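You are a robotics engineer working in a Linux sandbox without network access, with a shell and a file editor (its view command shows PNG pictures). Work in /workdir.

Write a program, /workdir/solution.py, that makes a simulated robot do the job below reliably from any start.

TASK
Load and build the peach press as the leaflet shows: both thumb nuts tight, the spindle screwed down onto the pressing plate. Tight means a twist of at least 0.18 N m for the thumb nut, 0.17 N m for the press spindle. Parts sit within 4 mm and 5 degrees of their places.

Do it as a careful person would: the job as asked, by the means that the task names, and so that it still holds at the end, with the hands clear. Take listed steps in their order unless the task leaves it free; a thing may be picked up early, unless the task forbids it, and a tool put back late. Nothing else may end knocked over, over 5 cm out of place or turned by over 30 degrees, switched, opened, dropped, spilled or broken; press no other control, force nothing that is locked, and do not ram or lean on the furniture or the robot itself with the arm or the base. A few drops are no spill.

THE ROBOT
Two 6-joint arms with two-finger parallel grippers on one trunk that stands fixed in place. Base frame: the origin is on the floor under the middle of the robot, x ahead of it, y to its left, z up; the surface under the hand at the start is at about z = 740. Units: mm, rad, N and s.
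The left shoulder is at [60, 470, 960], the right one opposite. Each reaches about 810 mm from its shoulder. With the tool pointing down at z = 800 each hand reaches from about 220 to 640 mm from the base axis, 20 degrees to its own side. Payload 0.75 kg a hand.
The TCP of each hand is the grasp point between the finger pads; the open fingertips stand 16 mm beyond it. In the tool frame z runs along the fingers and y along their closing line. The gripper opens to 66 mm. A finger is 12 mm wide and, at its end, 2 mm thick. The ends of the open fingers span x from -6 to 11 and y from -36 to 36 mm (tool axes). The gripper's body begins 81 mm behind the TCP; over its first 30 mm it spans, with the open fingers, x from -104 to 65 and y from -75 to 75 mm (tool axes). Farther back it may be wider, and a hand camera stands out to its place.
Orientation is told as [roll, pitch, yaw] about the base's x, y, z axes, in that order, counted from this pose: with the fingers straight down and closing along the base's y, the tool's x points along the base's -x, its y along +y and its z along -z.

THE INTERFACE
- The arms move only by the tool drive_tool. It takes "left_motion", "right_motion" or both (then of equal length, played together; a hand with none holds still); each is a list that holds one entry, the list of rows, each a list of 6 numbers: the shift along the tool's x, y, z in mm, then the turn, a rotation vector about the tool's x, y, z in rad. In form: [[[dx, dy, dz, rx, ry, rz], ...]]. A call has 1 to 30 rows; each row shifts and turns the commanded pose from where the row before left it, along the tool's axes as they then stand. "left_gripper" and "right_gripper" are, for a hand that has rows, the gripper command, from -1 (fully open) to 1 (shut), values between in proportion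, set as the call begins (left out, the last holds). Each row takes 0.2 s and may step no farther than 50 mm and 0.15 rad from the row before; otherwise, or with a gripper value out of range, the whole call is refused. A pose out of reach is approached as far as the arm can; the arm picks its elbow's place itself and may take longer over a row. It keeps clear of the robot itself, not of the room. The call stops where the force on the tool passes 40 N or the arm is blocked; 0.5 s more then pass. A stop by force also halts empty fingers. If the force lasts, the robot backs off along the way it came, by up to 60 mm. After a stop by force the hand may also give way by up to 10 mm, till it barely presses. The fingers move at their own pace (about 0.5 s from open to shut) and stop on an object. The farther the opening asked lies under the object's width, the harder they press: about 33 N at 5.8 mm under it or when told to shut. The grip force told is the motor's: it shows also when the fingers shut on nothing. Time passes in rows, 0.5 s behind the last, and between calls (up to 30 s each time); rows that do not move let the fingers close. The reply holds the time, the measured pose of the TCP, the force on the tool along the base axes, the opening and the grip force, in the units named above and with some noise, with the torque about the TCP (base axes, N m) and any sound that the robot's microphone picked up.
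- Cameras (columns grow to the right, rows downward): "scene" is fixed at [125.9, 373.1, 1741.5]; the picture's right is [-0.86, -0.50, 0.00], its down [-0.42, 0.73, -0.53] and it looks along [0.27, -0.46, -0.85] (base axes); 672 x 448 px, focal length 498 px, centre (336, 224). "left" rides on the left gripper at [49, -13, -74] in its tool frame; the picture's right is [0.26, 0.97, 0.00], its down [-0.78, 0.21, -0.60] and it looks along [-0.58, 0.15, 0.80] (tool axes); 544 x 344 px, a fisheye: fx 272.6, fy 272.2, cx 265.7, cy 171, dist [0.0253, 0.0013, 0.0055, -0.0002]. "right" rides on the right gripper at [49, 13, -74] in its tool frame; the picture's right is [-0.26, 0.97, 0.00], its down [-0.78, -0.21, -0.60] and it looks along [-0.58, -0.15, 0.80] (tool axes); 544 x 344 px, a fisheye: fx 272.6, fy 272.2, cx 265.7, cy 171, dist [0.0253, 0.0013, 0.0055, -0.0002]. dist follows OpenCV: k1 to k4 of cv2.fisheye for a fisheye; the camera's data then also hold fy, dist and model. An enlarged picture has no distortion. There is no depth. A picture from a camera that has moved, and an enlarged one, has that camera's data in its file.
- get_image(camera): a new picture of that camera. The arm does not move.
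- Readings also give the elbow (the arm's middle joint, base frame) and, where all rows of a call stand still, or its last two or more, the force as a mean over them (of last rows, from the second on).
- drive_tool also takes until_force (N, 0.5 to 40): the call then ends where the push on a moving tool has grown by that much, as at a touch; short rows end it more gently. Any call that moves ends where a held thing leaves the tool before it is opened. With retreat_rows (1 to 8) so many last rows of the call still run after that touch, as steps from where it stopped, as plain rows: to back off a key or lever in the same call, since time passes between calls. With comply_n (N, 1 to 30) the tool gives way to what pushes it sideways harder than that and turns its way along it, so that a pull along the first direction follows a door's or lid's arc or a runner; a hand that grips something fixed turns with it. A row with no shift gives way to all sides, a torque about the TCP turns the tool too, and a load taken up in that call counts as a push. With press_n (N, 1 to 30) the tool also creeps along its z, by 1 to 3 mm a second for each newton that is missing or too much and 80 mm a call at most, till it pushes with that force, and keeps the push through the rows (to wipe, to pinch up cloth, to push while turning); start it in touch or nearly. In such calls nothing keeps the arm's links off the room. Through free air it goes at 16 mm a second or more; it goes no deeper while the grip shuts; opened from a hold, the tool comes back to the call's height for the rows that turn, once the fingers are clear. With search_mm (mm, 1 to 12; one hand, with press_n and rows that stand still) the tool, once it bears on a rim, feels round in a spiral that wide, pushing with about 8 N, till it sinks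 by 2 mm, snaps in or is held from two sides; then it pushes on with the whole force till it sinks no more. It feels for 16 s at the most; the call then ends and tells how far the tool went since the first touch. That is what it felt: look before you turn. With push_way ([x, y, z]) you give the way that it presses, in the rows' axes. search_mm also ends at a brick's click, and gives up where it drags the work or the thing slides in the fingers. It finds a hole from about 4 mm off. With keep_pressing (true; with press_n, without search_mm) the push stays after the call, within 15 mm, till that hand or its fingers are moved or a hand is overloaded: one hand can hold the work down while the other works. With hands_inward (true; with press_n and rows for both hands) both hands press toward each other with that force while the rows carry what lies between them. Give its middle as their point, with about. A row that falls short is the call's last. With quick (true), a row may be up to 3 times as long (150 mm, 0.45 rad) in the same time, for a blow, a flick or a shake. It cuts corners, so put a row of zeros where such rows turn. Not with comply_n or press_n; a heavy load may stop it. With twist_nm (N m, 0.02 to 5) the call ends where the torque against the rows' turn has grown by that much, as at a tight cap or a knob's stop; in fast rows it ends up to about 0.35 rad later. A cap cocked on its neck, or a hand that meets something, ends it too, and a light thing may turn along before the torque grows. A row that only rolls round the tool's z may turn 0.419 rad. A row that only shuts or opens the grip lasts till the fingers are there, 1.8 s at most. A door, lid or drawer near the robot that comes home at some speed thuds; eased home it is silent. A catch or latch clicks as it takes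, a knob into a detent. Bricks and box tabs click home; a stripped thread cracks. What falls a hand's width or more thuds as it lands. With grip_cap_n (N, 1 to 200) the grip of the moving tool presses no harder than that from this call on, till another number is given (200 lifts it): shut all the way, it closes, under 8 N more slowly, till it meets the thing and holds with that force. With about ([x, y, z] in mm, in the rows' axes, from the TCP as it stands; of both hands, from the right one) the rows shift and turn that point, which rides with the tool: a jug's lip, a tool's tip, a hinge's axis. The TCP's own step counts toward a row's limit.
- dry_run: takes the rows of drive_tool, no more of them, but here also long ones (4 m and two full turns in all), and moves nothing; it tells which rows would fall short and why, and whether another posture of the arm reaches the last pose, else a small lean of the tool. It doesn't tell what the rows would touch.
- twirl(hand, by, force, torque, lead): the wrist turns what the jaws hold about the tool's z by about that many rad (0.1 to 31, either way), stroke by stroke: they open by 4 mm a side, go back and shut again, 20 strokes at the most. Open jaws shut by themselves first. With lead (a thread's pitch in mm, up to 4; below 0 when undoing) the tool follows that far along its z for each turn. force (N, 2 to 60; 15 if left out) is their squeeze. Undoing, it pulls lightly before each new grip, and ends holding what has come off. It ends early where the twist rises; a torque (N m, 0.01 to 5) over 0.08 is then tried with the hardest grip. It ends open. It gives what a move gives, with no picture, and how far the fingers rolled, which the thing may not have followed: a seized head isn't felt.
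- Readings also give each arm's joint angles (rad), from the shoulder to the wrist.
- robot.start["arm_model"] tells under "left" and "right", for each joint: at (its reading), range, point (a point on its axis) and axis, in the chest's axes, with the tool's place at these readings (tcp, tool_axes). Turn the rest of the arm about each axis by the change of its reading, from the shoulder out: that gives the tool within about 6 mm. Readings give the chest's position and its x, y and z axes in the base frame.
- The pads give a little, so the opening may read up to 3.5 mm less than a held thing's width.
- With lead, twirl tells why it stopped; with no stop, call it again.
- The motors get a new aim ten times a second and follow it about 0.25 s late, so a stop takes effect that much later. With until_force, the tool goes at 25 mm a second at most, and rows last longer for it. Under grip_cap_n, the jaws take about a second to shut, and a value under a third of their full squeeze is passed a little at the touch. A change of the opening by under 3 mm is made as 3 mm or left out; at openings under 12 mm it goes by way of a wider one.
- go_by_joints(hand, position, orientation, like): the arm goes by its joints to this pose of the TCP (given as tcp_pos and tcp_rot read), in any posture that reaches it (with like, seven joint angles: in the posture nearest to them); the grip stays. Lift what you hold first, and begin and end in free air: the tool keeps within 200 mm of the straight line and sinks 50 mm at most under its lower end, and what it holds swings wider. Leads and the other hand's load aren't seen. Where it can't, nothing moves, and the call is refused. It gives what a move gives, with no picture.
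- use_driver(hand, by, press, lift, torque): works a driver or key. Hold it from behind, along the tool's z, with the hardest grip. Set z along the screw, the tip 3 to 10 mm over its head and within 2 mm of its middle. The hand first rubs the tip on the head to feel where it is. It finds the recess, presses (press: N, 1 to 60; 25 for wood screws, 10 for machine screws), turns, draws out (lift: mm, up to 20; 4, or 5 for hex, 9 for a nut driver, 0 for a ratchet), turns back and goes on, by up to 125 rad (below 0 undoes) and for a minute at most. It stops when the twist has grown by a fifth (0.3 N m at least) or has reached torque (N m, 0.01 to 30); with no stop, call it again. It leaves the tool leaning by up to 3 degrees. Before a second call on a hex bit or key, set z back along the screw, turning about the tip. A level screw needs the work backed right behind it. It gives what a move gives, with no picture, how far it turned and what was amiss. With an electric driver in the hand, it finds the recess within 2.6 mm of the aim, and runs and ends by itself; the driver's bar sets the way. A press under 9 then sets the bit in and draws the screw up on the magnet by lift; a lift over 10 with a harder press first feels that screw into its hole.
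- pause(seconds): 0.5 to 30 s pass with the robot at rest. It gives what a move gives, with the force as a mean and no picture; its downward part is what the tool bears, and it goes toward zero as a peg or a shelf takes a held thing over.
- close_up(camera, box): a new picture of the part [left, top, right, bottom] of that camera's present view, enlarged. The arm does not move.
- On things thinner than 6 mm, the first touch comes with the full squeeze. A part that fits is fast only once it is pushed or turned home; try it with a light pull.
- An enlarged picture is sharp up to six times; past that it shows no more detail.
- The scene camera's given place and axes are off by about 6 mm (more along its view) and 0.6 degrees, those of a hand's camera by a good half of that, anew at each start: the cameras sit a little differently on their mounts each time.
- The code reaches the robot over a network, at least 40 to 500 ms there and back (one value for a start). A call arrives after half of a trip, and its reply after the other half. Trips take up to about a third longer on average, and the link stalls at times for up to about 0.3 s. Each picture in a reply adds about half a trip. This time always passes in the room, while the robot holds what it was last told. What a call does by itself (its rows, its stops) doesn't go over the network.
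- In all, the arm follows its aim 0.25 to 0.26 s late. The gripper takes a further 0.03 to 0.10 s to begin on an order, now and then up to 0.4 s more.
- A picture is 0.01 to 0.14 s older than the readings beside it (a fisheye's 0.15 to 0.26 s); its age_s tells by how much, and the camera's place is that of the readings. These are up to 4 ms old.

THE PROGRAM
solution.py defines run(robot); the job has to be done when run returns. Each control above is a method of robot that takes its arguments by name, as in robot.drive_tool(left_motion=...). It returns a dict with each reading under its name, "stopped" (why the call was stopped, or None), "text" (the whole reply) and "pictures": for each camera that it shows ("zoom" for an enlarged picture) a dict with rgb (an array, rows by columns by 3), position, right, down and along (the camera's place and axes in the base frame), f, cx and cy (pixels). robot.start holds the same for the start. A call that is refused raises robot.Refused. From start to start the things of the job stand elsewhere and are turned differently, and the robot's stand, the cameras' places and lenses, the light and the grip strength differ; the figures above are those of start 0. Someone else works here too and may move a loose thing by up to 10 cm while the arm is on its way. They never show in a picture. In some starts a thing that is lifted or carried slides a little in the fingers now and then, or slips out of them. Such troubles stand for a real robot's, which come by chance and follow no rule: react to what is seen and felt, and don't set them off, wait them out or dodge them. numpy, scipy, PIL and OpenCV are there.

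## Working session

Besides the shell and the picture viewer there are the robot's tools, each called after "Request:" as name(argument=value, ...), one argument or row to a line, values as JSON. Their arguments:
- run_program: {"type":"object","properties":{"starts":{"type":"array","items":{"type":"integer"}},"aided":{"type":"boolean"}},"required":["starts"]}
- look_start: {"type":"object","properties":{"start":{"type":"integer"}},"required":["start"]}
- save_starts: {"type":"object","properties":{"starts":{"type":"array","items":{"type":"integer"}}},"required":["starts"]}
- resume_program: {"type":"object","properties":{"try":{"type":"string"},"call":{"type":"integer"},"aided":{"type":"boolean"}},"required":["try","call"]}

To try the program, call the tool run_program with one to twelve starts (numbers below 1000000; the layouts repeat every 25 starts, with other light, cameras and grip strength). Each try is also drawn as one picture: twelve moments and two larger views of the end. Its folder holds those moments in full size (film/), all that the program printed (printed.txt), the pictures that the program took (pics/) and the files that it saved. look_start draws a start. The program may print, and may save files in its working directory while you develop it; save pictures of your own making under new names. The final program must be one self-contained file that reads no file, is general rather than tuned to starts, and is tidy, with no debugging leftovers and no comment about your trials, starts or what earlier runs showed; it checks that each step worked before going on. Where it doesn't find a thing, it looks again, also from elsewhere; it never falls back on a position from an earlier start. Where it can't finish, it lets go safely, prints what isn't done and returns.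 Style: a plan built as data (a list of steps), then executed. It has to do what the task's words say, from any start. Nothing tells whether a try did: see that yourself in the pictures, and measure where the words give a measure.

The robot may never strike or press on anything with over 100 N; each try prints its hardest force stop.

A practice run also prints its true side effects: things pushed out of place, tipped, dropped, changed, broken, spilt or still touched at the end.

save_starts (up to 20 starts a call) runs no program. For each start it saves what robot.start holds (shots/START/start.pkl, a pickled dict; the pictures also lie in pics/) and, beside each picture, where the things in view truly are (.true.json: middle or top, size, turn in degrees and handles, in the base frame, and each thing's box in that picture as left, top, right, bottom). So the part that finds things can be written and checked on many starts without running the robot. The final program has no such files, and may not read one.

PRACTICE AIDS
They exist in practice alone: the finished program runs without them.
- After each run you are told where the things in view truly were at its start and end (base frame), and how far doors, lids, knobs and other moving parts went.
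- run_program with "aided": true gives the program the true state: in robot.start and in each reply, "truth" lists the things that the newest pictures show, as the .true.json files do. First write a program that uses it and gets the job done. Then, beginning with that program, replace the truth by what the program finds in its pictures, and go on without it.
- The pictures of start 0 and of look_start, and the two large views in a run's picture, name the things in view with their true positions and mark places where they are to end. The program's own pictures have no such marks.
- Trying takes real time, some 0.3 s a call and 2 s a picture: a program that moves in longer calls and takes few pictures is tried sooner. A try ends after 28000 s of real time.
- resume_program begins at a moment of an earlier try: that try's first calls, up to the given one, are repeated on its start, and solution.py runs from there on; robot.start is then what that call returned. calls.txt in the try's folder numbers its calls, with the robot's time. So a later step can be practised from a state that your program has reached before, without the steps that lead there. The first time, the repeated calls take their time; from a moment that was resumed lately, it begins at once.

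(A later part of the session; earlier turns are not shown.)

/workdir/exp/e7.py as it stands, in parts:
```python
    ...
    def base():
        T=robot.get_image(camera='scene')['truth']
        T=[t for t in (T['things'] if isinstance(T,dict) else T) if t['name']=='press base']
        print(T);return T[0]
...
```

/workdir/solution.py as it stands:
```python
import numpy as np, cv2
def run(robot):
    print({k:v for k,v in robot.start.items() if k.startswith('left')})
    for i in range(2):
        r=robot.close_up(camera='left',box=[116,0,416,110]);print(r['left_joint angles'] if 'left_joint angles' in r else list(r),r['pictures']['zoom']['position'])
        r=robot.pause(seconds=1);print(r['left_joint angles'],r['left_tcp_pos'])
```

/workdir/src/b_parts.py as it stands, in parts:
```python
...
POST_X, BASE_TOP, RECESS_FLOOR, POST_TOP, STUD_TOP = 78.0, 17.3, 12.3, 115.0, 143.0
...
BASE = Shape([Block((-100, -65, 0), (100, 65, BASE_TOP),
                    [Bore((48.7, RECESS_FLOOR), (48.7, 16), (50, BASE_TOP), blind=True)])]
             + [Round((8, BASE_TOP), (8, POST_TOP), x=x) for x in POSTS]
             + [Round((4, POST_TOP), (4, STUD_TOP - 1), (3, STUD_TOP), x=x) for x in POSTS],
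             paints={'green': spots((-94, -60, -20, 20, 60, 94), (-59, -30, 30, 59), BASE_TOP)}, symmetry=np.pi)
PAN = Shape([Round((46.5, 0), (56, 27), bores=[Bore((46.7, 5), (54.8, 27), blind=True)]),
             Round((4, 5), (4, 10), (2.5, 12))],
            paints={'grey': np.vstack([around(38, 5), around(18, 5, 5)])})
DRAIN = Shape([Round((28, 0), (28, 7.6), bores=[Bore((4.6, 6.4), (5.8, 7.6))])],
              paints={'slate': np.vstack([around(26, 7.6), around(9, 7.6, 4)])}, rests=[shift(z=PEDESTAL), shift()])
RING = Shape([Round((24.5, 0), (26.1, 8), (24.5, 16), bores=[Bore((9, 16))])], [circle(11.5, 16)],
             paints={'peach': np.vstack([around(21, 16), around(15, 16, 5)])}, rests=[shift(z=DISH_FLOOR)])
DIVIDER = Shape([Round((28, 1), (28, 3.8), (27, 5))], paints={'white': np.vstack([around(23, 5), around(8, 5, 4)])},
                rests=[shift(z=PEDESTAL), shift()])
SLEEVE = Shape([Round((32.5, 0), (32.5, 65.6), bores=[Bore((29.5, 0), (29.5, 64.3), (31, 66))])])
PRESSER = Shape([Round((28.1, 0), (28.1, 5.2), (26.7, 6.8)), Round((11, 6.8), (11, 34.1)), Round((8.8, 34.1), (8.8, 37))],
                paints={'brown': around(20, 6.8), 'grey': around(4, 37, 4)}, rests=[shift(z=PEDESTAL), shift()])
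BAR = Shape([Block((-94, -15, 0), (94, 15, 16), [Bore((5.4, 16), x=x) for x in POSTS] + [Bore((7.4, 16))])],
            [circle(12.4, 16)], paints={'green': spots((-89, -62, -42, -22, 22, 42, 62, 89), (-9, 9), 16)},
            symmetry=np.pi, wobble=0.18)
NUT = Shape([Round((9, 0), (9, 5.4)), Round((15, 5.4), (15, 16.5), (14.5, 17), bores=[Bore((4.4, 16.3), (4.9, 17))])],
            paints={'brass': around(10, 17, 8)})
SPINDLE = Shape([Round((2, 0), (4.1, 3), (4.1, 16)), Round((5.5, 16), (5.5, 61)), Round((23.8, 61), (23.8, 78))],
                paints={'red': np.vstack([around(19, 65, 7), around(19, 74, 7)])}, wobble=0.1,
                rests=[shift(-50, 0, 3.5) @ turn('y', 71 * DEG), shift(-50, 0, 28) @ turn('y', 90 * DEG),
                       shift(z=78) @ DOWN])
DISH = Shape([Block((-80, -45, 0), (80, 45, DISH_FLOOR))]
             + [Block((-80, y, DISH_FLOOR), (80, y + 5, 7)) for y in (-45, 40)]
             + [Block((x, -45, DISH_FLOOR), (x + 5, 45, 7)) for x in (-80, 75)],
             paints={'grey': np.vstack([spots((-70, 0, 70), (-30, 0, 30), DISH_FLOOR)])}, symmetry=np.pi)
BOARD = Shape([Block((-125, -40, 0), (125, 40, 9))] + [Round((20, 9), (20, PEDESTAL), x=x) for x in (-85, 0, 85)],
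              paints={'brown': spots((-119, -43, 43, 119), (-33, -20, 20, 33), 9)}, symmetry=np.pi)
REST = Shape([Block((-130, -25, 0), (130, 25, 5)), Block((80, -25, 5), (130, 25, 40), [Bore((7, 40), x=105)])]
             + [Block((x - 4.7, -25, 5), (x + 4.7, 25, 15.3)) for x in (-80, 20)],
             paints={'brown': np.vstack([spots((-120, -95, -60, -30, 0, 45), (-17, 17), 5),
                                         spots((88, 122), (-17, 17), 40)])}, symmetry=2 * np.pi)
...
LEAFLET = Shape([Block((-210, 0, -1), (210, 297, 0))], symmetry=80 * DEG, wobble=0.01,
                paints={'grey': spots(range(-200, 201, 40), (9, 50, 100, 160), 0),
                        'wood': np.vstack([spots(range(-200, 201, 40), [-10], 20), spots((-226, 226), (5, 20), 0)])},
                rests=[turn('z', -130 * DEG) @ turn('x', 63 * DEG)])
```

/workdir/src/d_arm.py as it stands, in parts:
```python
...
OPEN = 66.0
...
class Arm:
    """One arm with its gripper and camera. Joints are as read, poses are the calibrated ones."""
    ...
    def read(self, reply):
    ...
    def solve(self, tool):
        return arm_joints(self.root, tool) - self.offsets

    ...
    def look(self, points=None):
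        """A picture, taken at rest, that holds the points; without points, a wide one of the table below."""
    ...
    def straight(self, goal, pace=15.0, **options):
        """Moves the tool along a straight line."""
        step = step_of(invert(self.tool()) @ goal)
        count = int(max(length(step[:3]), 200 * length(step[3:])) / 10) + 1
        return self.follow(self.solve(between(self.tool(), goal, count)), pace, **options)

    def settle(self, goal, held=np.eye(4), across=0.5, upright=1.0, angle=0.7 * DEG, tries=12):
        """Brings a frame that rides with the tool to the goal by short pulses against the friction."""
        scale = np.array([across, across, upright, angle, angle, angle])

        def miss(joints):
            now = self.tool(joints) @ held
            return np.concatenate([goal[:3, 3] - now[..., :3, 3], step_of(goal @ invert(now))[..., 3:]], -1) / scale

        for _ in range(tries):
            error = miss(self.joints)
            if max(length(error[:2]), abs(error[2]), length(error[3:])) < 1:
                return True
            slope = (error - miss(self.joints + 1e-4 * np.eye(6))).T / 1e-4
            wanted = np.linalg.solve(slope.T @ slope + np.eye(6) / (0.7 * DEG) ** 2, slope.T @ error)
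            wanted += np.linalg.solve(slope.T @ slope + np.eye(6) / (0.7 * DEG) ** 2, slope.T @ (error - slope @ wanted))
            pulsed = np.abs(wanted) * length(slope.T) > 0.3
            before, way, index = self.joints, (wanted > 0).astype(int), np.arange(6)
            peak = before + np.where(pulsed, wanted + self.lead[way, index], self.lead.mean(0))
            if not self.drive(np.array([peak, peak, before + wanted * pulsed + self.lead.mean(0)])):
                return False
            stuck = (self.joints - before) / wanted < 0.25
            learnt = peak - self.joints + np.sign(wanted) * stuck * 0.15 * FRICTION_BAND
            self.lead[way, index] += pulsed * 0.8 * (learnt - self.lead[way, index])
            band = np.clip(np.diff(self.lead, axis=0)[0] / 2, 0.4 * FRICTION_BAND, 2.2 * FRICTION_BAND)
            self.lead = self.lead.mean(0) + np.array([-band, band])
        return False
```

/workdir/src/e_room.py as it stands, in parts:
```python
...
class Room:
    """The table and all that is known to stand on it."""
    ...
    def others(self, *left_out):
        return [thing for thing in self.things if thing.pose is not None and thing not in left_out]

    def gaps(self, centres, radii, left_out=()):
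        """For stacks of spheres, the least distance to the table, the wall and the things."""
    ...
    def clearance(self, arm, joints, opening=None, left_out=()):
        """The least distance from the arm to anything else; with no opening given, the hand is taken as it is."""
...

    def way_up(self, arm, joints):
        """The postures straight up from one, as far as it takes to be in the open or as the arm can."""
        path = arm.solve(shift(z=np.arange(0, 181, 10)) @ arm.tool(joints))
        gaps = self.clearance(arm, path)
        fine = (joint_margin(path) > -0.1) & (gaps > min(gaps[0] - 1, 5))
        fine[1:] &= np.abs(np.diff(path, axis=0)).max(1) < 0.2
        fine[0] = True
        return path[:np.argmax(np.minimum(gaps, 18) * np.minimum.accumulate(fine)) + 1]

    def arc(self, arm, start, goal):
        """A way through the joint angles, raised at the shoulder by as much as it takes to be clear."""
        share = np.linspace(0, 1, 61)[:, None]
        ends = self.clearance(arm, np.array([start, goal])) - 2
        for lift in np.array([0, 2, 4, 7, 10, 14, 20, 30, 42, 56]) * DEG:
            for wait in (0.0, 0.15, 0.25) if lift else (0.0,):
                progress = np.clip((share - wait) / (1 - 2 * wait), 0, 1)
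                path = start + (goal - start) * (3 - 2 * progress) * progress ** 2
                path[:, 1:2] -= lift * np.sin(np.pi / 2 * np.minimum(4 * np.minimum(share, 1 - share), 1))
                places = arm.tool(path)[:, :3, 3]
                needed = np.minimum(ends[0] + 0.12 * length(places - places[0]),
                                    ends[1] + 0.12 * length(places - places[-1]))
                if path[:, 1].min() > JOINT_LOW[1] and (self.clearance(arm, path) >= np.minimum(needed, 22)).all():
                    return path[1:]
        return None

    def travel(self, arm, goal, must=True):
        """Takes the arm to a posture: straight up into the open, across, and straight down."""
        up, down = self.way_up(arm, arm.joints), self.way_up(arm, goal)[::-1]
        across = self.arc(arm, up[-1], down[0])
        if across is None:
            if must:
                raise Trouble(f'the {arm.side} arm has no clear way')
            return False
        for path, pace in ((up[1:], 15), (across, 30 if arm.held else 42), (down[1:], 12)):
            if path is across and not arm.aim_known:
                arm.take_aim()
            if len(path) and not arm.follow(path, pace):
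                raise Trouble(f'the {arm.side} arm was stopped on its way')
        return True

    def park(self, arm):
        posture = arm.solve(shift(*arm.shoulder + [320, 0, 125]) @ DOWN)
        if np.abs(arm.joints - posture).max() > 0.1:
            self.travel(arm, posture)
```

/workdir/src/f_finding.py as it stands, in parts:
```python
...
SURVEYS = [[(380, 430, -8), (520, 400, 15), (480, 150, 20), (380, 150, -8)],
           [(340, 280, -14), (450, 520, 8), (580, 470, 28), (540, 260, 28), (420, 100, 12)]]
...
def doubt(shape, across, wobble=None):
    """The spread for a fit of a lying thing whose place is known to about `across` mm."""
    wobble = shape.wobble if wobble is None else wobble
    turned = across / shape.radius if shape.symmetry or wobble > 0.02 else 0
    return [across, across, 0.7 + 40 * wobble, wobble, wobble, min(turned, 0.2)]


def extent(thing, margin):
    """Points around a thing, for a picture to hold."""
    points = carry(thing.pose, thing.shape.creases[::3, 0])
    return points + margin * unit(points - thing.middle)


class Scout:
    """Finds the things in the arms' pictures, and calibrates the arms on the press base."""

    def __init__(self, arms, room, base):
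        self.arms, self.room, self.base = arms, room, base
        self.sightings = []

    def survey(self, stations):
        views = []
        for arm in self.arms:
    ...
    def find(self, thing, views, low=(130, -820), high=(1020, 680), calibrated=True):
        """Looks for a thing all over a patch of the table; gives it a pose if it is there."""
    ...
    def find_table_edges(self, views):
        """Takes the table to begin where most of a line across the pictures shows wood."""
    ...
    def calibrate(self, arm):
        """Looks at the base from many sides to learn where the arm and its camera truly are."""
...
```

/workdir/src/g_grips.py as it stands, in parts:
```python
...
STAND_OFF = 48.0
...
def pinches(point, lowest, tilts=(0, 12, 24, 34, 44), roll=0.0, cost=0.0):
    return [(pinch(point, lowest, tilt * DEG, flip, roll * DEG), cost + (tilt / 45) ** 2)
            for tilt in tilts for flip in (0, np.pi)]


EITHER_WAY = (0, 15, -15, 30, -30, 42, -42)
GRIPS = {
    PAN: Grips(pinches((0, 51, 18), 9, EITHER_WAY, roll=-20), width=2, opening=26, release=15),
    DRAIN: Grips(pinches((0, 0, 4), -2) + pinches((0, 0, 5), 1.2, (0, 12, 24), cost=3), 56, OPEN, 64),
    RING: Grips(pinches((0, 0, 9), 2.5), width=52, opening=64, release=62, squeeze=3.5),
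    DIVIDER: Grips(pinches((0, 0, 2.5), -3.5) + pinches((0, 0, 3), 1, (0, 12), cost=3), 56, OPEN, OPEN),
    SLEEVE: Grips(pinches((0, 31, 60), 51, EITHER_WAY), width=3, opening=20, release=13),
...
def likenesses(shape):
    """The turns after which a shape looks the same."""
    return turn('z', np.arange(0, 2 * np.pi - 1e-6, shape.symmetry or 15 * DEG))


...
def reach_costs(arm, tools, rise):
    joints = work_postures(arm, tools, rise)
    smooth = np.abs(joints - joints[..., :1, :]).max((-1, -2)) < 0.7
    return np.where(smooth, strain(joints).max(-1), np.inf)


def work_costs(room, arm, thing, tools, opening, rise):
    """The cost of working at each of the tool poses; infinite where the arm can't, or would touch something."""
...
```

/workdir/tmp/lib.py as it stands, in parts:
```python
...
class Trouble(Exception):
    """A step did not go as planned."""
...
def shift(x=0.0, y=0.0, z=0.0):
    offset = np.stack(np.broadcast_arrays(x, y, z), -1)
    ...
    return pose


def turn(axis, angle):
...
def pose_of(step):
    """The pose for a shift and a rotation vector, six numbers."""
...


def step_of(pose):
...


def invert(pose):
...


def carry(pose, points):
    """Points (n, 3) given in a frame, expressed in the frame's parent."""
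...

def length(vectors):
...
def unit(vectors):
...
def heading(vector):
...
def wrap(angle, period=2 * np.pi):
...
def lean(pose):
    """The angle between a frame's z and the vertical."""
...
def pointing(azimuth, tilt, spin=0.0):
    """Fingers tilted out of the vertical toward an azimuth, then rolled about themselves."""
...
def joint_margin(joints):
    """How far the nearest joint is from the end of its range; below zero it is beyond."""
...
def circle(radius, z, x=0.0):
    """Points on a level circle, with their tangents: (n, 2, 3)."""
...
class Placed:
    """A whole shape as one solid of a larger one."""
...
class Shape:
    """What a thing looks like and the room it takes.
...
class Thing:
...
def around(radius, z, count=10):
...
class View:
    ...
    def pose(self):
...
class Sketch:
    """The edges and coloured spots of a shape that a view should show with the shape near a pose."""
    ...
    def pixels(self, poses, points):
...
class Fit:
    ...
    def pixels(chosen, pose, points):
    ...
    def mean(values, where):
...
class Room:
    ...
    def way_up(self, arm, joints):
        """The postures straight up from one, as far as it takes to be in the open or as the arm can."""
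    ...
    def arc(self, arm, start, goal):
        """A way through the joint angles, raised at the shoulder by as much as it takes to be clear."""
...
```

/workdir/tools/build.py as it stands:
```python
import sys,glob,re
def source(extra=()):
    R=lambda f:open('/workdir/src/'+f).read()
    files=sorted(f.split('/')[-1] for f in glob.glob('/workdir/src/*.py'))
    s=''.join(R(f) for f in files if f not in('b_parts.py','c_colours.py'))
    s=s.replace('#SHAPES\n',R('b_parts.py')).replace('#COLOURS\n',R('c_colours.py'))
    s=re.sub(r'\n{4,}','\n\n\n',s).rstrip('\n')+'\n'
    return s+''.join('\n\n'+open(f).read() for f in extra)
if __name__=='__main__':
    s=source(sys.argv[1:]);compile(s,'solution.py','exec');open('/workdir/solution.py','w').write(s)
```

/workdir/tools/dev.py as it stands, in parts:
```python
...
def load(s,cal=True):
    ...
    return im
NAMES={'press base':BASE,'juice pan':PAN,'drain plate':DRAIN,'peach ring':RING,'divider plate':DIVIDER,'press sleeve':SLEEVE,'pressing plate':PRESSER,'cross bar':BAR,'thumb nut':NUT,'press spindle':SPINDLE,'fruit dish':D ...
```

```bash
cd /workdir && python - <<'E'
f='/workdir/src/g_grips.py';s=open(f).read()
s=s.replace("pinches((0, 51, 18), 9, EITHER_WAY, roll=-20)","pinches((0, 51.3, 19), 11, (*EITHER_WAY, 42, -42), roll=-20)")
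s=s.replace("EITHER_WAY = (0, 15, -15, 30, -30, 42, -42)","EITHER_WAY = (0, 16, -16, 32, -32)")
open(f,'w').write(s)
f='/workdir/src/d_arm.py';s=open(f).read()
a=s.index('    def settle(');b=s.index('        def miss(joints)')
s=s[:a]+'''    def settle(self, goal, riding=np.eye(4), across=0.5, upright=1.0, spin=1.5 * DEG, tries=10):
        """Brings a frame that rides with the tool to the goal by short pulses against the friction."""
        scale = np.array([across, across, upright, 1.1 * DEG, 1.1 * DEG, spin])

'''+s[b:].replace("self.tool(joints) @ held","self.tool(joints) @ riding")
open(f,'w').write(s)
E
cat > src/h_builder.py <<'E'

# ---------------------------------------------------------------- handling the parts

HOVER = 22.0


@dataclass
class Seat:
    """Where a part belongs on the press base."""
    thing: Thing
    z: float
    x: float = 0.0
    centred_on: tuple = ()
    entry: float = 0.0      # how far above the seat the part can first touch something
    drop: float = 0.8       # how far above the seat it is let go


def upright(pose):
    """The pose with its z turned to the vertical by the shortest way."""
    axis = np.cross(pose[:3, 2], [0, 0, 1])
    level = pose_of(np.r_[0, 0, 0, unit(axis) * lean(pose)]) @ pose
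    level[:3, 3] = pose[:3, 3]
    return level


def on_table(pose):
    return shift(*pose[:2, 3], TABLE) @ turn('z', heading(pose[:3, 0]))


def aligned(goal, pose, shape):
    """The goal, turned about its z as near to a pose as the shape's symmetry allows."""
    relative = invert(goal) @ pose
    angle = np.arctan2(relative[1, 0] - relative[0, 1], relative[0, 0] + relative[1, 1])
    return goal @ turn('z', angle - wrap(angle, shape.symmetry) if shape.symmetry else angle)


class Hands:
    """Picks things up and puts them down."""

    def __init__(self, arms, room, scout):
        self.arms, self.room, self.scout = arms, room, scout

    def use(self, arm):
        for other in self.arms:
            if other is not arm:
                self.room.park(other)

    def costs(self, thing, pose, opening, rise):
        """The cost of working at a thing in a pose, by arm, turn of the thing and grip."""
        tools = pose @ likenesses(thing.shape)[:, None] @ GRIPS[thing.shape].tools
        return np.array([work_costs(self.room, arm, thing, tools, opening, rise) for arm in self.arms])

    def pick_costs(self, thing):
        grips = GRIPS[thing.shape]
        return self.costs(thing, thing.pose, grips.opening, 25) + grips.costs

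    def put_costs(self, thing, goal, entry):
        return self.costs(thing, goal, GRIPS[thing.shape].release, entry + HOVER).min(1)

    def recheck(self, arm, thing):
        """Looks at a thing from where the arm is and corrects its pose; tells whether it is still there."""
        view, shape = arm.look(extent(thing, 16)), thing.shape
        fits = []
        for spread in (doubt(shape, 3), doubt(shape, 9, max(shape.wobble, 0.1))):
            fits.append(fit(view, shape, thing.pose, spread, self.room.others(thing)))
            if fits[0].merit > 0.62:
                break
        best = max(fits, key=lambda found: found.merit + 0.08 * (found is fits[0]))
        if best.merit > 0.42:
            thing.pose = best.pose
        return best.merit > 0.42

    def pick(self, thing, later_costs):
        """Takes hold of a thing with the arm and grip that suit what comes later; gives the arm, or None."""
        grips = GRIPS[thing.shape]
        costs = self.pick_costs(thing) + later_costs[:, None]
        side, turned, way = np.unravel_index(costs.argmin(), costs.shape)
        arm, grip = self.arms[side], likenesses(thing.shape)[turned] @ grips.tools[way]
        self.use(arm)
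        self.room.travel(arm, arm.solve(thing.pose @ grip @ shift(z=-STAND_OFF)))
        arm.grip(OPEN)
        expected = thing.pose
        if not self.recheck(arm, thing):
            self.scout.search(thing)
            return None
        tool = thing.pose @ grip
        change = step_of(invert(expected @ grip) @ tool)
        if (length(change[:3]) > 10 or length(change[3:]) > 0.12
                or not np.isfinite(work_costs(self.room, arm, thing, tool[None], grips.opening, 25)[0])):
            return None
        arm.grip(grips.opening)
        arm.straight(tool @ shift(z=-22), 10)
        arm.settle(tool @ shift(z=-20), across=0.8, upright=2.5, spin=2 * DEG, tries=5)
        arm.settle(tool @ shift(z=-9), across=1.0, upright=2.0, spin=2 * DEG, tries=4)
        arm.settle(tool, across=0.7, upright=0.7, spin=2 * DEG, tries=6)
        if length(arm.tool()[:3, 3] - tool[:3, 3]) < 2.5:
            arm.grip(0, grips.squeeze)
            if -5 < arm.opening - grips.width < 4:
                arm.held, arm.in_hand = thing, invert(arm.tool()) @ thing.pose
                arm.straight(shift(z=25) @ arm.tool(), 8)
                return arm
        print(f'{thing.name}: no hold, trying again')
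        self.let_go(arm, grips.opening)
        return None

    def let_go(self, arm, opening):
        if arm.held:
            arm.held.pose, arm.held = arm.tool() @ arm.in_hand, None
        arm.grip(opening)
        arm.straight(arm.tool() @ shift(z=-STAND_OFF), 8)
        arm.grip(OPEN)

    def hover(self, arm, goal, entry):
        """Brings what the arm holds over a goal, turned as suits the arm."""
        thing = arm.held
        goals = goal @ likenesses(thing.shape)
        costs = work_costs(self.room, arm, thing, goals @ invert(arm.in_hand), GRIPS[thing.shape].release, entry + HOVER)
        if not np.isfinite(costs).any():
            costs = reach_costs(arm, goals @ invert(arm.in_hand), entry + HOVER)
        goal = goals[costs.argmin()]
        self.room.travel(arm, arm.solve(shift(z=entry + HOVER) @ goal @ invert(arm.in_hand)))
        return goal

    def measure_load(self, arm, view):
        """Finds how the held thing lies in the fingers; tells whether it is there."""
        thing = arm.held
        for spread in ([1.5] * 3 + [0.035] * 3, [5] * 3 + [0.15] * 3):
            seen = fit(view, thing.shape, view.tool @ arm.in_hand, spread)
            if seen.merit > 0.5:
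                arm.in_hand = invert(view.tool) @ seen.pose
                break
        thing.pose = view.tool @ arm.in_hand
        return seen.merit > 0.5

    def lower(self, arm, goal, entry, drop):
        """Lowers the held thing to `drop` mm over its goal; gives by how much it stays above that."""
        spin = 0.35 * DEG if arm.held.shape.symmetry else 5 * DEG
        first = max(entry + 2.5, drop + 4)
        arm.straight(shift(z=first + 5) @ goal @ invert(arm.in_hand), 8)
        arm.settle(shift(z=first) @ goal, arm.in_hand, across=0.35, spin=spin, tries=14)
        for height in np.linspace(first, drop, int((first - drop) / 6) + 2)[1:]:
            arm.settle(shift(z=height) @ goal, arm.in_hand, 0.6, 0.6 if height == drop else 1.5, 1.5 * spin, tries=3)
            reached = (invert(goal) @ arm.tool() @ arm.in_hand)[2, 3]
            if reached > height + 3:
                break
        return reached - drop


class Press:
    """The press as it grows: each seated part becomes a piece of the base's shape."""

    def __init__(self, base, room):
        self.base, self.room, self.seated = base, room, {}

    def goal(self, seat):
        middle = np.mean([self.seated[thing][:2, 3] for thing in seat.centred_on] or [[seat.x, 0]], 0)
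        return self.base.pose @ shift(*middle, seat.z)

    def measure(self, view, others):
        """Corrects the press's pose from a view; tells whether the view shows it."""
        for spread in ([2, 2, 1.2, 0.006, 0.006, 0.015], [9, 9, 2, 0.01, 0.01, 0.08]):
            seen = fit(view, self.base.shape, on_table(self.base.pose), spread, others)
            if seen.edges > 0.45:
                self.base.pose = seen.pose
                return True
        return False

    def add(self, thing):
        self.seated[thing] = invert(self.base.pose) @ thing.pose
        self.room.things.remove(thing)
        self.base.shape = Shape(self.base.shape.solids + [Placed(thing.shape, self.seated[thing])],
                                paints=BASE.paints, symmetry=BASE.symmetry)
E
cat >> src/f_finding.py <<'E'

    def look_down_on(self, arm, point, tilt):
        """A wide picture of the table around a point, or None if the arm can't take it."""
        toward = heading(point - arm.shoulder)
        tools = pointing(toward + np.array([0, 0.5, -0.5])[:, None], tilt + np.arange(0, 50, 8) * DEG).reshape(-1, 4, 4)
        tools[:, :3, 3] = point - 260 * tools[:, :3, 2]
        joints = arm.solve(tools)
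        good = (joint_margin(joints) > 0.05) & (self.room.clearance(arm, joints) > 25)
        if good.any() and self.room.travel(arm, joints[good.argmax()], must=False):
            return arm.look(point + around(150, 0))
        return None

    def search(self, thing):
        """Looks for a thing that is not where it was: around that place first, then all over the table."""
        print(f'{thing.name}: looking for it again')
        point = np.r_[thing.middle[:2], TABLE]
        thing.pose = None
        arms = sorted(self.arms, key=lambda arm: length(arm.shoulder - point))
        self.room.floor += 70
        try:
            for arm in self.arms:
                if arm is not arms[0]:
                    self.room.park(arm)
            for tilt in (0, 25 * DEG):
                view = self.look_down_on(arms[0], point, tilt)
                if view and self.find(thing, [view], point[:2] - 170, point[:2] + 170):
                    return
            self.room.park(arms[0])
            if not any(self.find(thing, self.survey(stations)) for stations in SURVEYS):
                raise Trouble(f'the {thing.name} is nowhere to be seen')
        finally:
            self.room.floor -= 70
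E
cat > src/i_job.py <<'E'

# ---------------------------------------------------------------- the job

class Job:
    def __init__(self, robot):
        self.arms, self.room = [Arm(robot, side) for side in SHOULDERS], Room()
        self.room.things = [Thing(name, shape) for name, shape in THINGS]
        self.named = {thing.name: thing for thing in self.room.things}
        self.base = self.named['press base']
        self.scout, self.press = Scout(self.arms, self.room, self.base), Press(self.base, self.room)
        self.hands = Hands(self.arms, self.room, self.scout)

    def look_around(self):
        """Calibrates the arms on the press base and finds everything on the table."""
        for arm in self.arms:
            self.room.park(arm)
        views, stations = [], list(SURVEYS)
        while not self.scout.find(self.base, views, calibrated=False):
            if not stations:
                raise Trouble('the press base is nowhere to be seen')
            views += self.scout.survey(stations.pop(0))
        for arm in self.arms:
            self.scout.calibrate(arm)
        while [thing for thing in self.room.things if thing.pose is None and not self.scout.find(thing, views)]:
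            if not stations:
                raise Trouble('not found: ' + ', '.join(thing.name for thing in self.room.things if thing.pose is None))
            views += self.scout.survey(stations.pop(0))
        self.scout.find_table_edges(views)
        self.room.floor = TABLE

    def bring_over(self, arm, seat):
        """Holds the part over its seat and measures both; gives the goal, or None if the part is lost."""
        thing = arm.held
        goal = self.hands.hover(arm, self.press.goal(seat), seat.entry)
        for _ in range(3):
            thing.pose = arm.tool() @ arm.in_hand
            view = arm.look(np.vstack([extent(thing, 8), carry(goal, around(75, 0))]))
            if not self.hands.measure_load(arm, view):
                return None
            if not self.press.measure(view, [thing]):
                raise Trouble('the press is not where it was')
            goal = aligned(self.press.goal(seat), thing.pose, thing.shape)
            above = shift(z=seat.entry + HOVER) @ goal
            error = step_of(invert(above) @ thing.pose)
            if length(error[:2]) < 5 and length(error[3:]) < 4 * DEG:
                break
            arm.straight(above @ invert(arm.in_hand), 8)
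        return goal

    def is_seated(self, arm, seat):
        thing = seat.thing
        view = arm.look(np.vstack([extent(thing, 8), carry(self.press.goal(seat), around(70, 0))]))
        self.press.measure(view, [thing])
        goal = aligned(self.press.goal(seat), thing.pose, thing.shape)
        seen = fit(view, thing.shape, goal, [2, 2, 1.5, 0.025, 0.025, 0.02], [self.base])
        error = step_of(invert(goal) @ seen.pose)
        thing.pose = seen.pose
        return seen.merit > 0.45 and length(error[:2]) < 2.8 and abs(error[2]) < 2 and length(error[3:]) < 3 * DEG

    def fit_part(self, name, z, x=0.0, centred_on=(), entry=0.0, drop=0.8):
        thing = self.named[name]
        seat = Seat(thing, z, x, [self.named[other] for other in centred_on], entry, drop)
        for _ in range(6):
            arm = self.hands.pick(thing, self.hands.put_costs(thing, self.press.goal(seat), entry))
            if arm is None:
                continue
            goal = self.bring_over(arm, seat)
            if goal is None:
                raise Trouble('lost')
            left = self.hands.lower(arm, goal, entry, drop)
            self.hands.let_go(arm, GRIPS[thing.shape].release)
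            if self.is_seated(arm, seat):
                return self.press.add(thing)
            raise Trouble('not seated')
        raise Trouble(f'the {name} could not be put in its place')


THINGS = [('press base', BASE), ('leaflet', LEAFLET), ('cross bar', BAR), ('first peach ring', RING),
          ('second peach ring', RING), ('press spindle', SPINDLE), ('juice pan', PAN), ('drain plate', DRAIN),
          ('divider plate', DIVIDER), ('pressing plate', PRESSER), ('plate board', BOARD), ('fruit dish', DISH),
          ('first thumb nut', NUT), ('second thumb nut', NUT), ('press sleeve', SLEEVE), ('spindle rest', REST)]

PAN_FLOOR = RECESS_FLOOR + 5
PLAN = [
    ('look over the table', Job.look_around, {}),
    ('juice pan into the base', Job.fit_part, dict(name='juice pan', z=RECESS_FLOOR, entry=5)),
    ('drain plate onto the pin', Job.fit_part,
     dict(name='drain plate', z=PAN_FLOOR, centred_on=['juice pan'], entry=7, drop=3)),
    ('first peach ring', Job.fit_part, dict(name='first peach ring', z=PAN_FLOOR + 8, centred_on=['drain plate'])),
    ('divider plate', Job.fit_part, dict(name='divider plate', z=PAN_FLOOR + 24, centred_on=['drain plate'])),
    ('second peach ring', Job.fit_part, dict(name='second peach ring', z=PAN_FLOOR + 29, centred_on=['drain plate'])),
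    ('sleeve over the stack', Job.fit_part,
     dict(name='press sleeve', z=PAN_FLOOR, centred_on=['drain plate', 'divider plate'], entry=45)),
    ('pressing plate into the sleeve', Job.fit_part,
     dict(name='pressing plate', z=PAN_FLOOR + 45, centred_on=['press sleeve'], entry=21)),
    ('cross bar onto the studs', Job.fit_part, dict(name='cross bar', z=POST_TOP, entry=STUD_TOP - POST_TOP)),
]


def run(robot):
    job = Job(robot)
    for number, (title, action, details) in enumerate(PLAN):
        try:
            action(job, **details)
        except (Trouble, robot.Refused) as trouble:
            print(f'Stopped: {trouble}. Not done: ' + '; '.join(step[0] for step in PLAN[number:]))
            break
E
cat > exp/harness.py <<'E'
# ---- development harness
import pickle,os,time,traceback,sys
np.set_printoptions(precision=1,suppress=True,linewidth=200)
exec(open('/workdir/exp/config.py').read())
class Spy:
    def __init__(s,r,n0=0): s.r=r;s.n=n0;s.start=r.start;s.Refused=r.Refused;s.truth=[];s.t=0;s.last=None
    def __getattr__(s,k):
        f=getattr(s.r,k)
        def g(**a):
            s.n+=1;r=f(**a);s.t=r.get('t',s.t);s.last=r
            if k=='close_up':
                t=r.get('truth');s.truth=(t['things'] if isinstance(t,dict) else t) or []
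            if r.get('stopped') or any('out of reach' in x for x in r) or k in('twirl',) or 'sound' in r['text'].lower() or 'heard' in r['text'].lower():
                log('!!',k,[l for l in r['text'].split('\n') if not l.startswith(('left_','right_','chest','t:','left joints','right joints'))])
            return r
        return g
SPY=None;T0=time.time();JOB=None;FITS=[]
def log(*a): print(f'[{SPY.n} {SPY.t:.0f}s {time.time()-T0:.0f}]',*a,flush=True)
def shape_name(sh): return next((k for k,v in globals().items() if v is sh and k.isupper()),'PRESS')
_fit=fit
def fit(view,shape,guess,spread,others=()):
    r=_fit(view,shape,guess,spread,others);who=sys._getframe(1).f_code.co_name
    if who in('find','<listcomp>','calibrate'):return r
    n=shape_name(shape);d=step_of(invert(guess)@r.pose);m=carry(r.pose,shape.middle[None])[0]
    tr=min(SPY.truth,key=lambda t:length(np.array(t['centre'])-m),default=None)
    log(f'  {who} {n} e{r.edges:.2f} p{r.paint:.2f} s{r.share:.2f} moved',d[:3],d[3:]/DEG,('truth '+str(m-tr['centre'])) if tr and length(m-tr['centre'])<30 else '')
    if not hasattr(view,'im'):view.im=view.rgb.copy();view.n=SPY.n
    k=Sketch(view,shape,r.pose,others)
    for u,w in k.pixels(r.pose,k.edges[:,0]):
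        if abs(u)<2000 and abs(w)<2000:cv2.circle(view.im,(int(u*16),int(w*16)),14,(0,255,255) if n in('PRESS','BASE') else (255,0,255),-1,cv2.LINE_AA,4)
    cv2.imwrite(f'ov{view.n:04d}.jpg',view.im[...,::-1])
    FITS.append(dict(n=SPY.n,who=who,name=n,guess=guess,spread=spread,pose=r.pose,cam=view.pose,tool=view.tool,side=view.arm.side,opening=view.opening,f=view.focal,c=view.centre,mount=view.arm.mount,colour=view.arm.table_colour,png=cv2.imencode('.png',view.rgb)[1],others=[(shape_name(o.shape),o.pose) for o in others],seated={t.name:p for t,p in JOB.press.seated.items()}))
    return r
_settle=Arm.settle
def settle(self,goal,riding=np.eye(4),*a,**k):
    n=SPY.n;ok=_settle(self,goal,riding,*a,**k);now=self.tool()@riding
    if VERBOSE:log('    settle',ok,SPY.n-n,now[:3,3]-goal[:3,3],step_of(now@invert(goal))[3:]/DEG,'F',self.force)
    return ok
Arm.settle=settle
_survey=Scout.survey;VIEWS=[]
def survey(self,st):
    v=_survey(self,st);VIEWS.extend(dict(side=x.arm.side,joints=x.joints,f=x.focal,c=x.centre,png=cv2.imencode('.png',x.rgb)[1]) for x in v);return v
Scout.survey=survey
_grip=Arm.grip
def grip(self,opening,*a,**k):
    _grip(self,opening,*a,**k)
    if opening==0:log('  grip',self.side,self.opening,SPY.last[self.side+'_grasp_force'],'tilt',round((np.pi-lean(self.tool()))/DEG),'q',np.round(self.joints,2).tolist())
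Arm.grip=grip
def state(job,i):
    return dict(i=i,n=SPY.n,arms=[{k:v for k,v in a.__dict__.items() if k not in('robot','held')}|{'held':a.held and a.held.name} for a in job.arms],poses={k:t.pose for k,t in job.named.items()},seated={t.name:p for t,p in job.press.seated.items()},room=(job.room.front,job.room.right,job.room.floor))
def restore(robot,S):
    st=dict(robot.r.start);st['pictures']={a['side']:a['lens'] for a in S['arms']}
    for a in S['arms']:
        for k,v in(('_tcp_pos',[400,0,1000]),('_tcp_rot',[0,0,0]),('_opening',66),('_ft_force',[0]*3),('_ft_torque',[0]*3)):st.setdefault(a['side']+k,v)
    robot.start=st;job=Job(robot)
    for a,d in zip(job.arms,S['arms']):a.__dict__.update(d);a.held=d['held'] and job.named[d['held']]
    for k,p in S['poses'].items():job.named[k].pose=p
    for k,p in S['seated'].items():job.named[k].pose=job.base.pose@p;job.press.add(job.named[k])
    job.room.front,job.room.right,job.room.floor=S['room'];return job
def run(robot):
    global SPY,JOB
    SPY=Spy(robot);first=0
    if RESUME:
        S=pickle.load(open(f'/workdir/runs/{RESUME[0]}/state{RESUME[1]}.pkl','rb'));SPY.n=S['n'];job=restore(SPY,S);first=S['i']
    else:job=Job(SPY)
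    JOB=job
    try:
        for i,(title,action,details) in list(enumerate(PLAN))[first:LAST]:
            log('==',i,title);action(job,**details);pickle.dump(state(job,i+1),open(f'state{i+1}.pkl','wb'))
            if i==0:
                pickle.dump(VIEWS,open('survey.pkl','wb'));log('found','; '.join(f'{k} {t.middle.round().astype(int).tolist()}' for k,t in job.named.items()),job.room.front,job.room.right)
        log('== end')
        if EXTRA:exec(open(EXTRA).read(),globals(),dict(job=job,robot=SPY))
    except Exception:log(traceback.format_exc()[-900:])
    pickle.dump(FITS,open('fits.pkl','wb'));pickle.dump(VIEWS,open('survey.pkl','wb'))
E
cat > exp/config.py <<'E'
RESUME=None;LAST=None;EXTRA=None;VERBOSE=True
E
python tools/build.py exp/harness.py && python -c "
import solution"
```

```text
(no output)
```

Request:
run_program(
  starts=[0],
  aided=true,
)

```text
start 0: the program ran to its end; ended at 273 s after 171 calls; force stops 0; side effects: pp pan is still touched; picture: runs/016_start0/film.png
truly, at the start (base frame, mm): press base middle [418.0, -176.0, 811.0], turned 6.0 degrees; juice pan middle [427.0, 89.0, 753.0], turned -103.0 degrees; drain plate middle [681.0, 151.0, 764.0], turned -122.0 degrees; press sleeve middle [486.0, 281.0, 773.0], turned 105.0 degrees; peach ring middle [375.0, -426.0, 752.0], turned -87.0 degrees; divider plate middle [725.0, 224.0, 762.0], turned -122.0 degrees; peach ring middle [379.0, -502.0, 752.0], turned -87.0 degrees; pressing plate middle [636.0, 79.0, 779.0], turned -122.0 degrees; cross bar middle [523.0, -391.0, 752.0], turned 16.0 degrees; thumb nut middle [508.0, -296.0, 748.0], turned 1.0 degrees; press spindle middle [729.0, -533.0, 756.0], turned 26.0 degrees; fruit dish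 middle [377.0, -464.0, 744.0], turned -87.0 degrees; spindle rest middle [593.0, -490.0, 760.0], turned -95.0 degrees; plate board middle [681.0, 151.0, 750.0], turned -122.0 degrees
truly, at the end (base frame, mm): press base middle [418.0, -176.0, 811.0], turned 6.0 degrees; juice pan middle [424.0, 87.0, 772.0], turned -100.0 degrees; drain plate middle [681.0, 151.0, 764.0], turned -122.0 degrees; press sleeve middle [486.0, 281.0, 773.0], turned 105.0 degrees; peach ring middle [375.0, -426.0, 752.0], turned -87.0 degrees; divider plate middle [725.0, 224.0, 762.0], turned -122.0 degrees; peach ring middle [379.0, -502.0, 752.0], turned -87.0 degrees; pressing plate middle [636.0, 79.0, 779.0], turned -122.0 degrees; cross bar middle [523.0, -391.0, 752.0], turned 16.0 degrees; thumb nut middle [657.0, -182.0, 748.0], turned 39.0 degrees; thumb nut middle [508.0, -296.0, 748.0], turned 1.0 degrees; press spindle middle [729.0, -533.0, 756.0], turned 26.0 degrees; plate board middle [681.0, 151.0, 750.0], turned -122.0 degrees
[0 0s 0] == 0 look over the table
[151 212s 213] found press base [416, -178, 812]; leaflet [790, -213, 872]; cross bar [522, -393, 751]; first peach ring [373, -429, 752]; second peach ring [378, -505, 752]; press spindle [719, -529, 768]; juice pan [426, 89, 754]; drain plate [680, 150, 764]; divider plate [724, 223, 763]; pressing plate [635, 78, 778]; plate board [679, 150, 751]; fruit dish [375, -468, 743]; first thumb nut [655, -184, 748]; second thumb nut [505, -297, 749]; press sleeve [485, 279, 773]; spindle rest [592, -491, 760] 244.0 -782.0
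[151 212s 213] == 1 juice pan into the base
[155 249s 228]   recheck PAN e0.73 p1.00 s0.87 moved [-0.9 -0.7 -1.5] [ 0.1 -0.1 -0. ] truth [-2.2 -1.1 -0.9]
[159 255s 231]     settle True 2 [-0.2 -0.1 -1.1] [ 0.3  0.3 -0.3] F [4.2 5.3 0.1]
[163 261s 233]     settle False 4 [-1.4  1.3 -0.2] [ 0.5  0.1 -0. ] F [-2.9 -4.6 -0.5]
[169 269s 237]     settle False 6 [0.3 0.4 0.7] [-0.2 -0.1 -0.3] F [ 0.1 -0.4 -1.4]
[170 271s 238]   grip right 3.4 32.6 tilt 20 q [0.97, 0.94, 1.09, 0.06, 0.76, 1.5]
[171 273s 240] Traceback (most recent call last):
  File "solution.py", line 1476, in run
    log('==',i,title);action(job,**details);pickle.dump(state(job,i+1),open(f'state{i+1}.pkl','wb'))
                      ~~~~~~^^^^^^^^^^^^^^^
  File "solution.py", line 1365, in fit_part
    goal = self.bring_over(arm, seat)
  File "solution.py", line 1332, in bring_over
    goal = self.hands.hover(arm, self.press.goal(seat), seat.entry)
  File "solution.py", line 1247, in hover
    self.room.travel(arm, arm.solve(shift(z=entry + HOVER) @ goal @ invert(arm.in_hand)))
    ~~~~~~~~~~~~~~~~^^^^^^^^^^^^^^^^^^^^^^^^^^^^^^^^^^^^^^^^^^^^^^^^^^^^^^^^^^^^^^^^^^^^^
  File "solution.py", line 867, in travel
    raise Trouble(f'the {arm.side} arm has no clear way')
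<run_path>.Trouble: the right arm has no clear way
```

```bash
cd /workdir && wc -l solution.py src/*.py | tail -12; cat >> tools/dev.py <<'E'
def job_at(run,i):
    import lib
    H={};exec(open('/workdir/tmp/lib.py').read()+'\n'+open('/workdir/exp/harness.py').read().split('SPY=None')[0],H) if 0 else None
    S=pickle.load(open(f'/workdir/runs/{run}/state{i}.pkl','rb'));st={'pictures':{a['side']:a['lens'] for a in S['arms']}}
    for a in S['arms']:
        for k,v in(('_tcp_pos',[400,0,1000]),('_tcp_rot',[0,0,0]),('_opening',66),('_ft_force',[0]*3),('_ft_torque',[0]*3)):st[a['side']+k]=v
    job=Job(types.SimpleNamespace(start=st))
    for a,d in zip(job.arms,S['arms']):a.__dict__.update(d);a.held=d['held'] and job.named[d['held']]
    for k,p in S['poses'].items():job.named[k].pose=p
    for k,p in S['seated'].items():job.named[k].pose=job.base.pose@p;job.press.add(job.named[k])
    job.room.front,job.room.right,job.room.floor=S['room'];return job
E
sed -i '/import lib$/d;/H={};exec/d' tools/dev.py
cat > tmp/t14.py <<'E'
exec(open('/workdir/tools/dev.py').read())
job=job_at('016_start0',1);a=job.arms[1];room=job.room;th=job.named['juice pan']
a.joints=np.array([0.97, 0.94, 1.09, 0.06, 0.76, 1.5]);a.opening=3.4;a.held=th;a.in_hand=invert(a.tool())@th.pose;a.joints=a.solve(shift(z=22)@a.tool())
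goal=job.base.pose@shift(z=12.3);goals=goal@likenesses(PAN)
t=time.time();c=work_costs(room,a,th,goals@invert(a.in_hand),15,27);print(c,time.time()-t)
q=a.solve(shift(z=27)@goals[c.argmin()]@invert(a.in_hand))
up,down=room.way_up(a,a.joints),room.way_up(a,q);print(room.clearance(a,up),room.clearance(a,down),up[-1],down[-1])
t=time.time();print(room.arc(a,up[-1],down[-1]) is None,time.time()-t)
print(room.clearance(a,a.solve(shift(z=np.arange(0,181,10))@a.tool(q))))
E
python tmp/t14.py
```

```text
   133 src/a_geometry.py
    54 src/b_parts.py
   172 src/b_shapes.py
    13 src/c_colours.py
   255 src/c_vision.py
   158 src/d_arm.py
    97 src/e_room.py
   171 src/f_finding.py
    76 src/g_grips.py
   172 src/h_builder.py
   107 src/i_job.py
  2890 total
[1.69 0.83 0.48 0.48 0.48  inf  inf  inf  inf  inf  inf  inf 1.64 0.7  0.54 0.55 0.56  inf  inf  inf  inf  inf  inf  inf] 0.028821706771850586
[22.08] [14.55 14.55 14.55 14.55 14.55 14.61 18.42] [0.97 0.9  1.09 0.06 0.8  1.5 ] [0.42 0.34 1.83 0.46 0.9  0.09]
True 0.24877142906188965
[14.55 14.55 14.55 14.55 14.55 14.61 18.42 18.55 19.82 23.64 27.58 29.27 30.   30.   30.   30.   30.   30.   30.  ]
```

```bash
cd /workdir && python - <<'E'
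f='/workdir/src/e_room.py';s=open(f).read()
s=s.replace('''    def way_up(self, arm, joints):
        """The postures straight up from one, as far as it takes to be in the open or as the arm can."""
        path = arm.solve(shift(z=np.arange(0, 181, 10)) @ arm.tool(joints))
''','''    def way_up(self, arm, joints, extra):
        """The postures straight up from one, to `extra` mm over where the hand is in the open, if the arm can."""
        path = arm.solve(shift(z=np.arange(0, 241, 10)) @ arm.tool(joints))
''')
s=s.replace('''        return path[:np.argmax(np.minimum(gaps, 18) * np.minimum.accumulate(fine)) + 1]
''','''        path, gaps = path[np.minimum.accumulate(fine)], gaps[np.minimum.accumulate(fine)]
        return path[:np.argmax(np.minimum(gaps, 19)) + 1 + extra // 10]
''')
s=s.replace('''        up, down = self.way_up(arm, arm.joints), self.way_up(arm, goal)[::-1]
        across = self.arc(arm, up[-1], down[0])
        if across is None:
            if must:
''','''        for extra_up, extra_down in ((0, 0), (30, 30), (0, 80), (80, 0), (80, 80), (160, 160)):
            up, down = self.way_up(arm, arm.joints, extra_up), self.way_up(arm, goal, extra_down)[::-1]
            across = self.arc(arm, up[-1], down[0])
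            if across is not None:
                break
        else:
            if must:
''')
s=s.replace("0.12 * length","0.1 * length")
open(f,'w').write(s)
E
cat > tools/go.sh <<'E'
#!/bin/bash
# go.sh [run i [last [extra [verbose]]]]
cd /workdir
if [ -n "$1" ] && [ "$1" != - ]; then R="('$1',$2)"; python -c "import pickle;print('resume call',pickle.load(open('runs/$1/state$2.pkl','rb'))['n'])"; else R=None; fi
X=None; [ -n "$4" ] && [ "$4" != - ] && X="'/workdir/$4'"
echo "RESUME=$R;LAST=${3:-None};EXTRA=$X;VERBOSE=${5:-True}" > exp/config.py
python tools/build.py exp/harness.py && python -c "import solution"
E
chmod +x tools/go.sh; tools/go.sh 016_start0 1
```

```text
resume call 151
```

Request:
resume_program(
  try="016_start0",
  call=151,
  aided=true,
)

```text
start 0: the program ran to its end; ended at 316 s after 77 calls; force stops 0; side effects: none; picture: runs/017_start0/film.png
truly, at the start (base frame, mm): press base middle [418.0, -176.0, 811.0], turned 6.0 degrees; juice pan middle [427.0, 89.0, 753.0], turned -103.0 degrees; drain plate middle [681.0, 151.0, 764.0], turned -122.0 degrees; press sleeve middle [486.0, 281.0, 773.0], turned 105.0 degrees; peach ring middle [375.0, -426.0, 752.0], turned -87.0 degrees; divider plate middle [725.0, 224.0, 762.0], turned -122.0 degrees; peach ring middle [379.0, -502.0, 752.0], turned -87.0 degrees; pressing plate middle [636.0, 79.0, 779.0], turned -122.0 degrees; cross bar middle [523.0, -391.0, 752.0], turned 16.0 degrees; thumb nut middle [508.0, -296.0, 748.0], turned 1.0 degrees; press spindle middle [729.0, -533.0, 756.0], turned 26.0 degrees; fruit dish middle [377.0, -464.0, 744.0], turned -87.0 degrees; spindle rest middle [593.0, -490.0, 760.0], turned -95.0 degrees; plate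 board middle [681.0, 151.0, 750.0], turned -122.0 degrees
truly, at the end (base frame, mm): press base middle [418.0, -176.0, 811.0], turned 6.0 degrees; juice pan middle [418.0, -177.0, 765.0], turned -71.0 degrees; drain plate middle [681.0, 151.0, 764.0], turned -122.0 degrees; press sleeve middle [486.0, 281.0, 773.0], turned 105.0 degrees; peach ring middle [375.0, -426.0, 752.0], turned -87.0 degrees; divider plate middle [725.0, 224.0, 762.0], turned -122.0 degrees; peach ring middle [379.0, -502.0, 752.0], turned -87.0 degrees; pressing plate middle [636.0, 79.0, 779.0], turned -122.0 degrees; cross bar middle [523.0, -391.0, 752.0], turned 16.0 degrees; thumb nut middle [657.0, -182.0, 748.0], turned 39.0 degrees; thumb nut middle [508.0, -296.0, 748.0], turned 1.0 degrees; press spindle middle [729.0, -533.0, 756.0], turned 26.0 degrees; plate board middle [681.0, 151.0, 750.0], turned -122.0 degrees; fruit dish middle [377.0, -464.0, 744.0], turned -87.0 degrees; spindle rest middle [593.0, -490.0, 760.0], turned -95.0 degrees
[151 0s 78] == 1 juice pan into the base
[155 219s 83]   recheck PAN e0.70 p1.00 s0.87 moved [-1.1 -0.6 -1.5] [ 0. -0. -0.] truth [-2.3 -1.1 -0.9]
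[158 224s 85]     settle True 1 [-0.   0.8 -0.5] [ 0.3 -0.3 -0.3] F [-1.8 -1.2 -0.5]
[160 227s 86]     settle True 2 [ 0.5 -0.7  0. ] [ 0.5 -0.2 -0.2] F [-3.  -4.2  0.9]
[164 232s 88]     settle True 4 [ 0.1 -0.7  0.1] [ 0.1 -0.   0.2] F [-6.  -7.9  0.9]
[165 233s 89]   grip right 3.2 32.7 tilt 21 q [0.97, 0.94, 1.1, 0.07, 0.74, 1.49]
[171 244s 98]   measure_load PAN e0.71 p1.00 s0.71 moved [0.3 2.1 0.8] [ 1.9  0.7 -0. ] truth [-1.9 -1.5 -1.2]
[171 244s 98]   measure BASE e0.74 p0.79 s0.12 moved [-0.1 -0.4 -0.6] [ 0.1  0.  -0.2] truth [-2.1 -2.2 -0.1]
[181 260s 108]     settle True 9 [0.1 0.3 0. ] [-0.3  0.6 -1.6] F [ 0.1 -0.3 -3.2]
[183 262s 110]     settle True 2 [-0.  -0.3  1.3] [-0.5  0.7 -2.1] F [ 4.2  1.  -2.9]
[186 267s 113]     settle False 3 [ 0.1 -0.7 -0.7] [-0.7  0.7 -2.7] F [-1.7 -0.6 -4.2]
[191 273s 117]   measure BASE e0.70 p0.40 s0.10 moved [ 0.2  0.4 -0. ] [0.2 0.1 0.2] truth [-1.9 -1.9  0.5]
[191 273s 117]   is_seated PAN e0.79 p1.00 s0.89 moved [-0.3 -0.6 -1.4] [-0.1 -0.1  0. ] truth [-1.9 -1.5 -0.6]
[191 273s 117] == 2 drain plate onto the pin
[198 285s 123]   recheck DRAIN e0.85 p1.00 s0.68 moved [-0.7  0.2  0. ] [-0.2  0.1 -0. ] truth [-1.6 -0.4 -0.1]
[202 289s 126]   recheck DRAIN e0.87 p1.00 s0.69 moved [-0.  -0.   0.3] [-0.1  0.  -0. ] truth [-1.7 -0.4  0.1]
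[208 295s 130]   recheck DRAIN e0.87 p1.00 s0.68 moved [ 0.1  0.  -0.1] [-0.1  0.  -0. ] truth [-1.6 -0.4  0. ]
[214 302s 134]   recheck DRAIN e0.84 p1.00 s0.70 moved [-0.   0.2  0.1] [-0.1  0.  -0. ] truth [-1.6 -0.2  0.1]
[222 310s 139]   recheck DRAIN e0.85 p1.00 s0.70 moved [ 0.3 -0.4 -0.1] [-0.1  0.   0. ] truth [-1.4 -0.6  0. ]
[228 316s 143]   recheck DRAIN e0.85 p1.00 s0.70 moved [-0.2  0.3 -0. ] [-0. -0. -0.] truth [-1.6 -0.2 -0. ]
[228 316s 143] Traceback (most recent call last):
  File "solution.py", line 1480, in run
    log('==',i,title);action(job,**details);pickle.dump(state(job,i+1),open(f'state{i+1}.pkl','wb'))
                      ~~~~~~^^^^^^^^^^^^^^^
  File "solution.py", line 1377, in fit_part
    raise Trouble(f'the {name} could not be put in its place')
<run_path>.Trouble: the drain plate could not be put in its place
```

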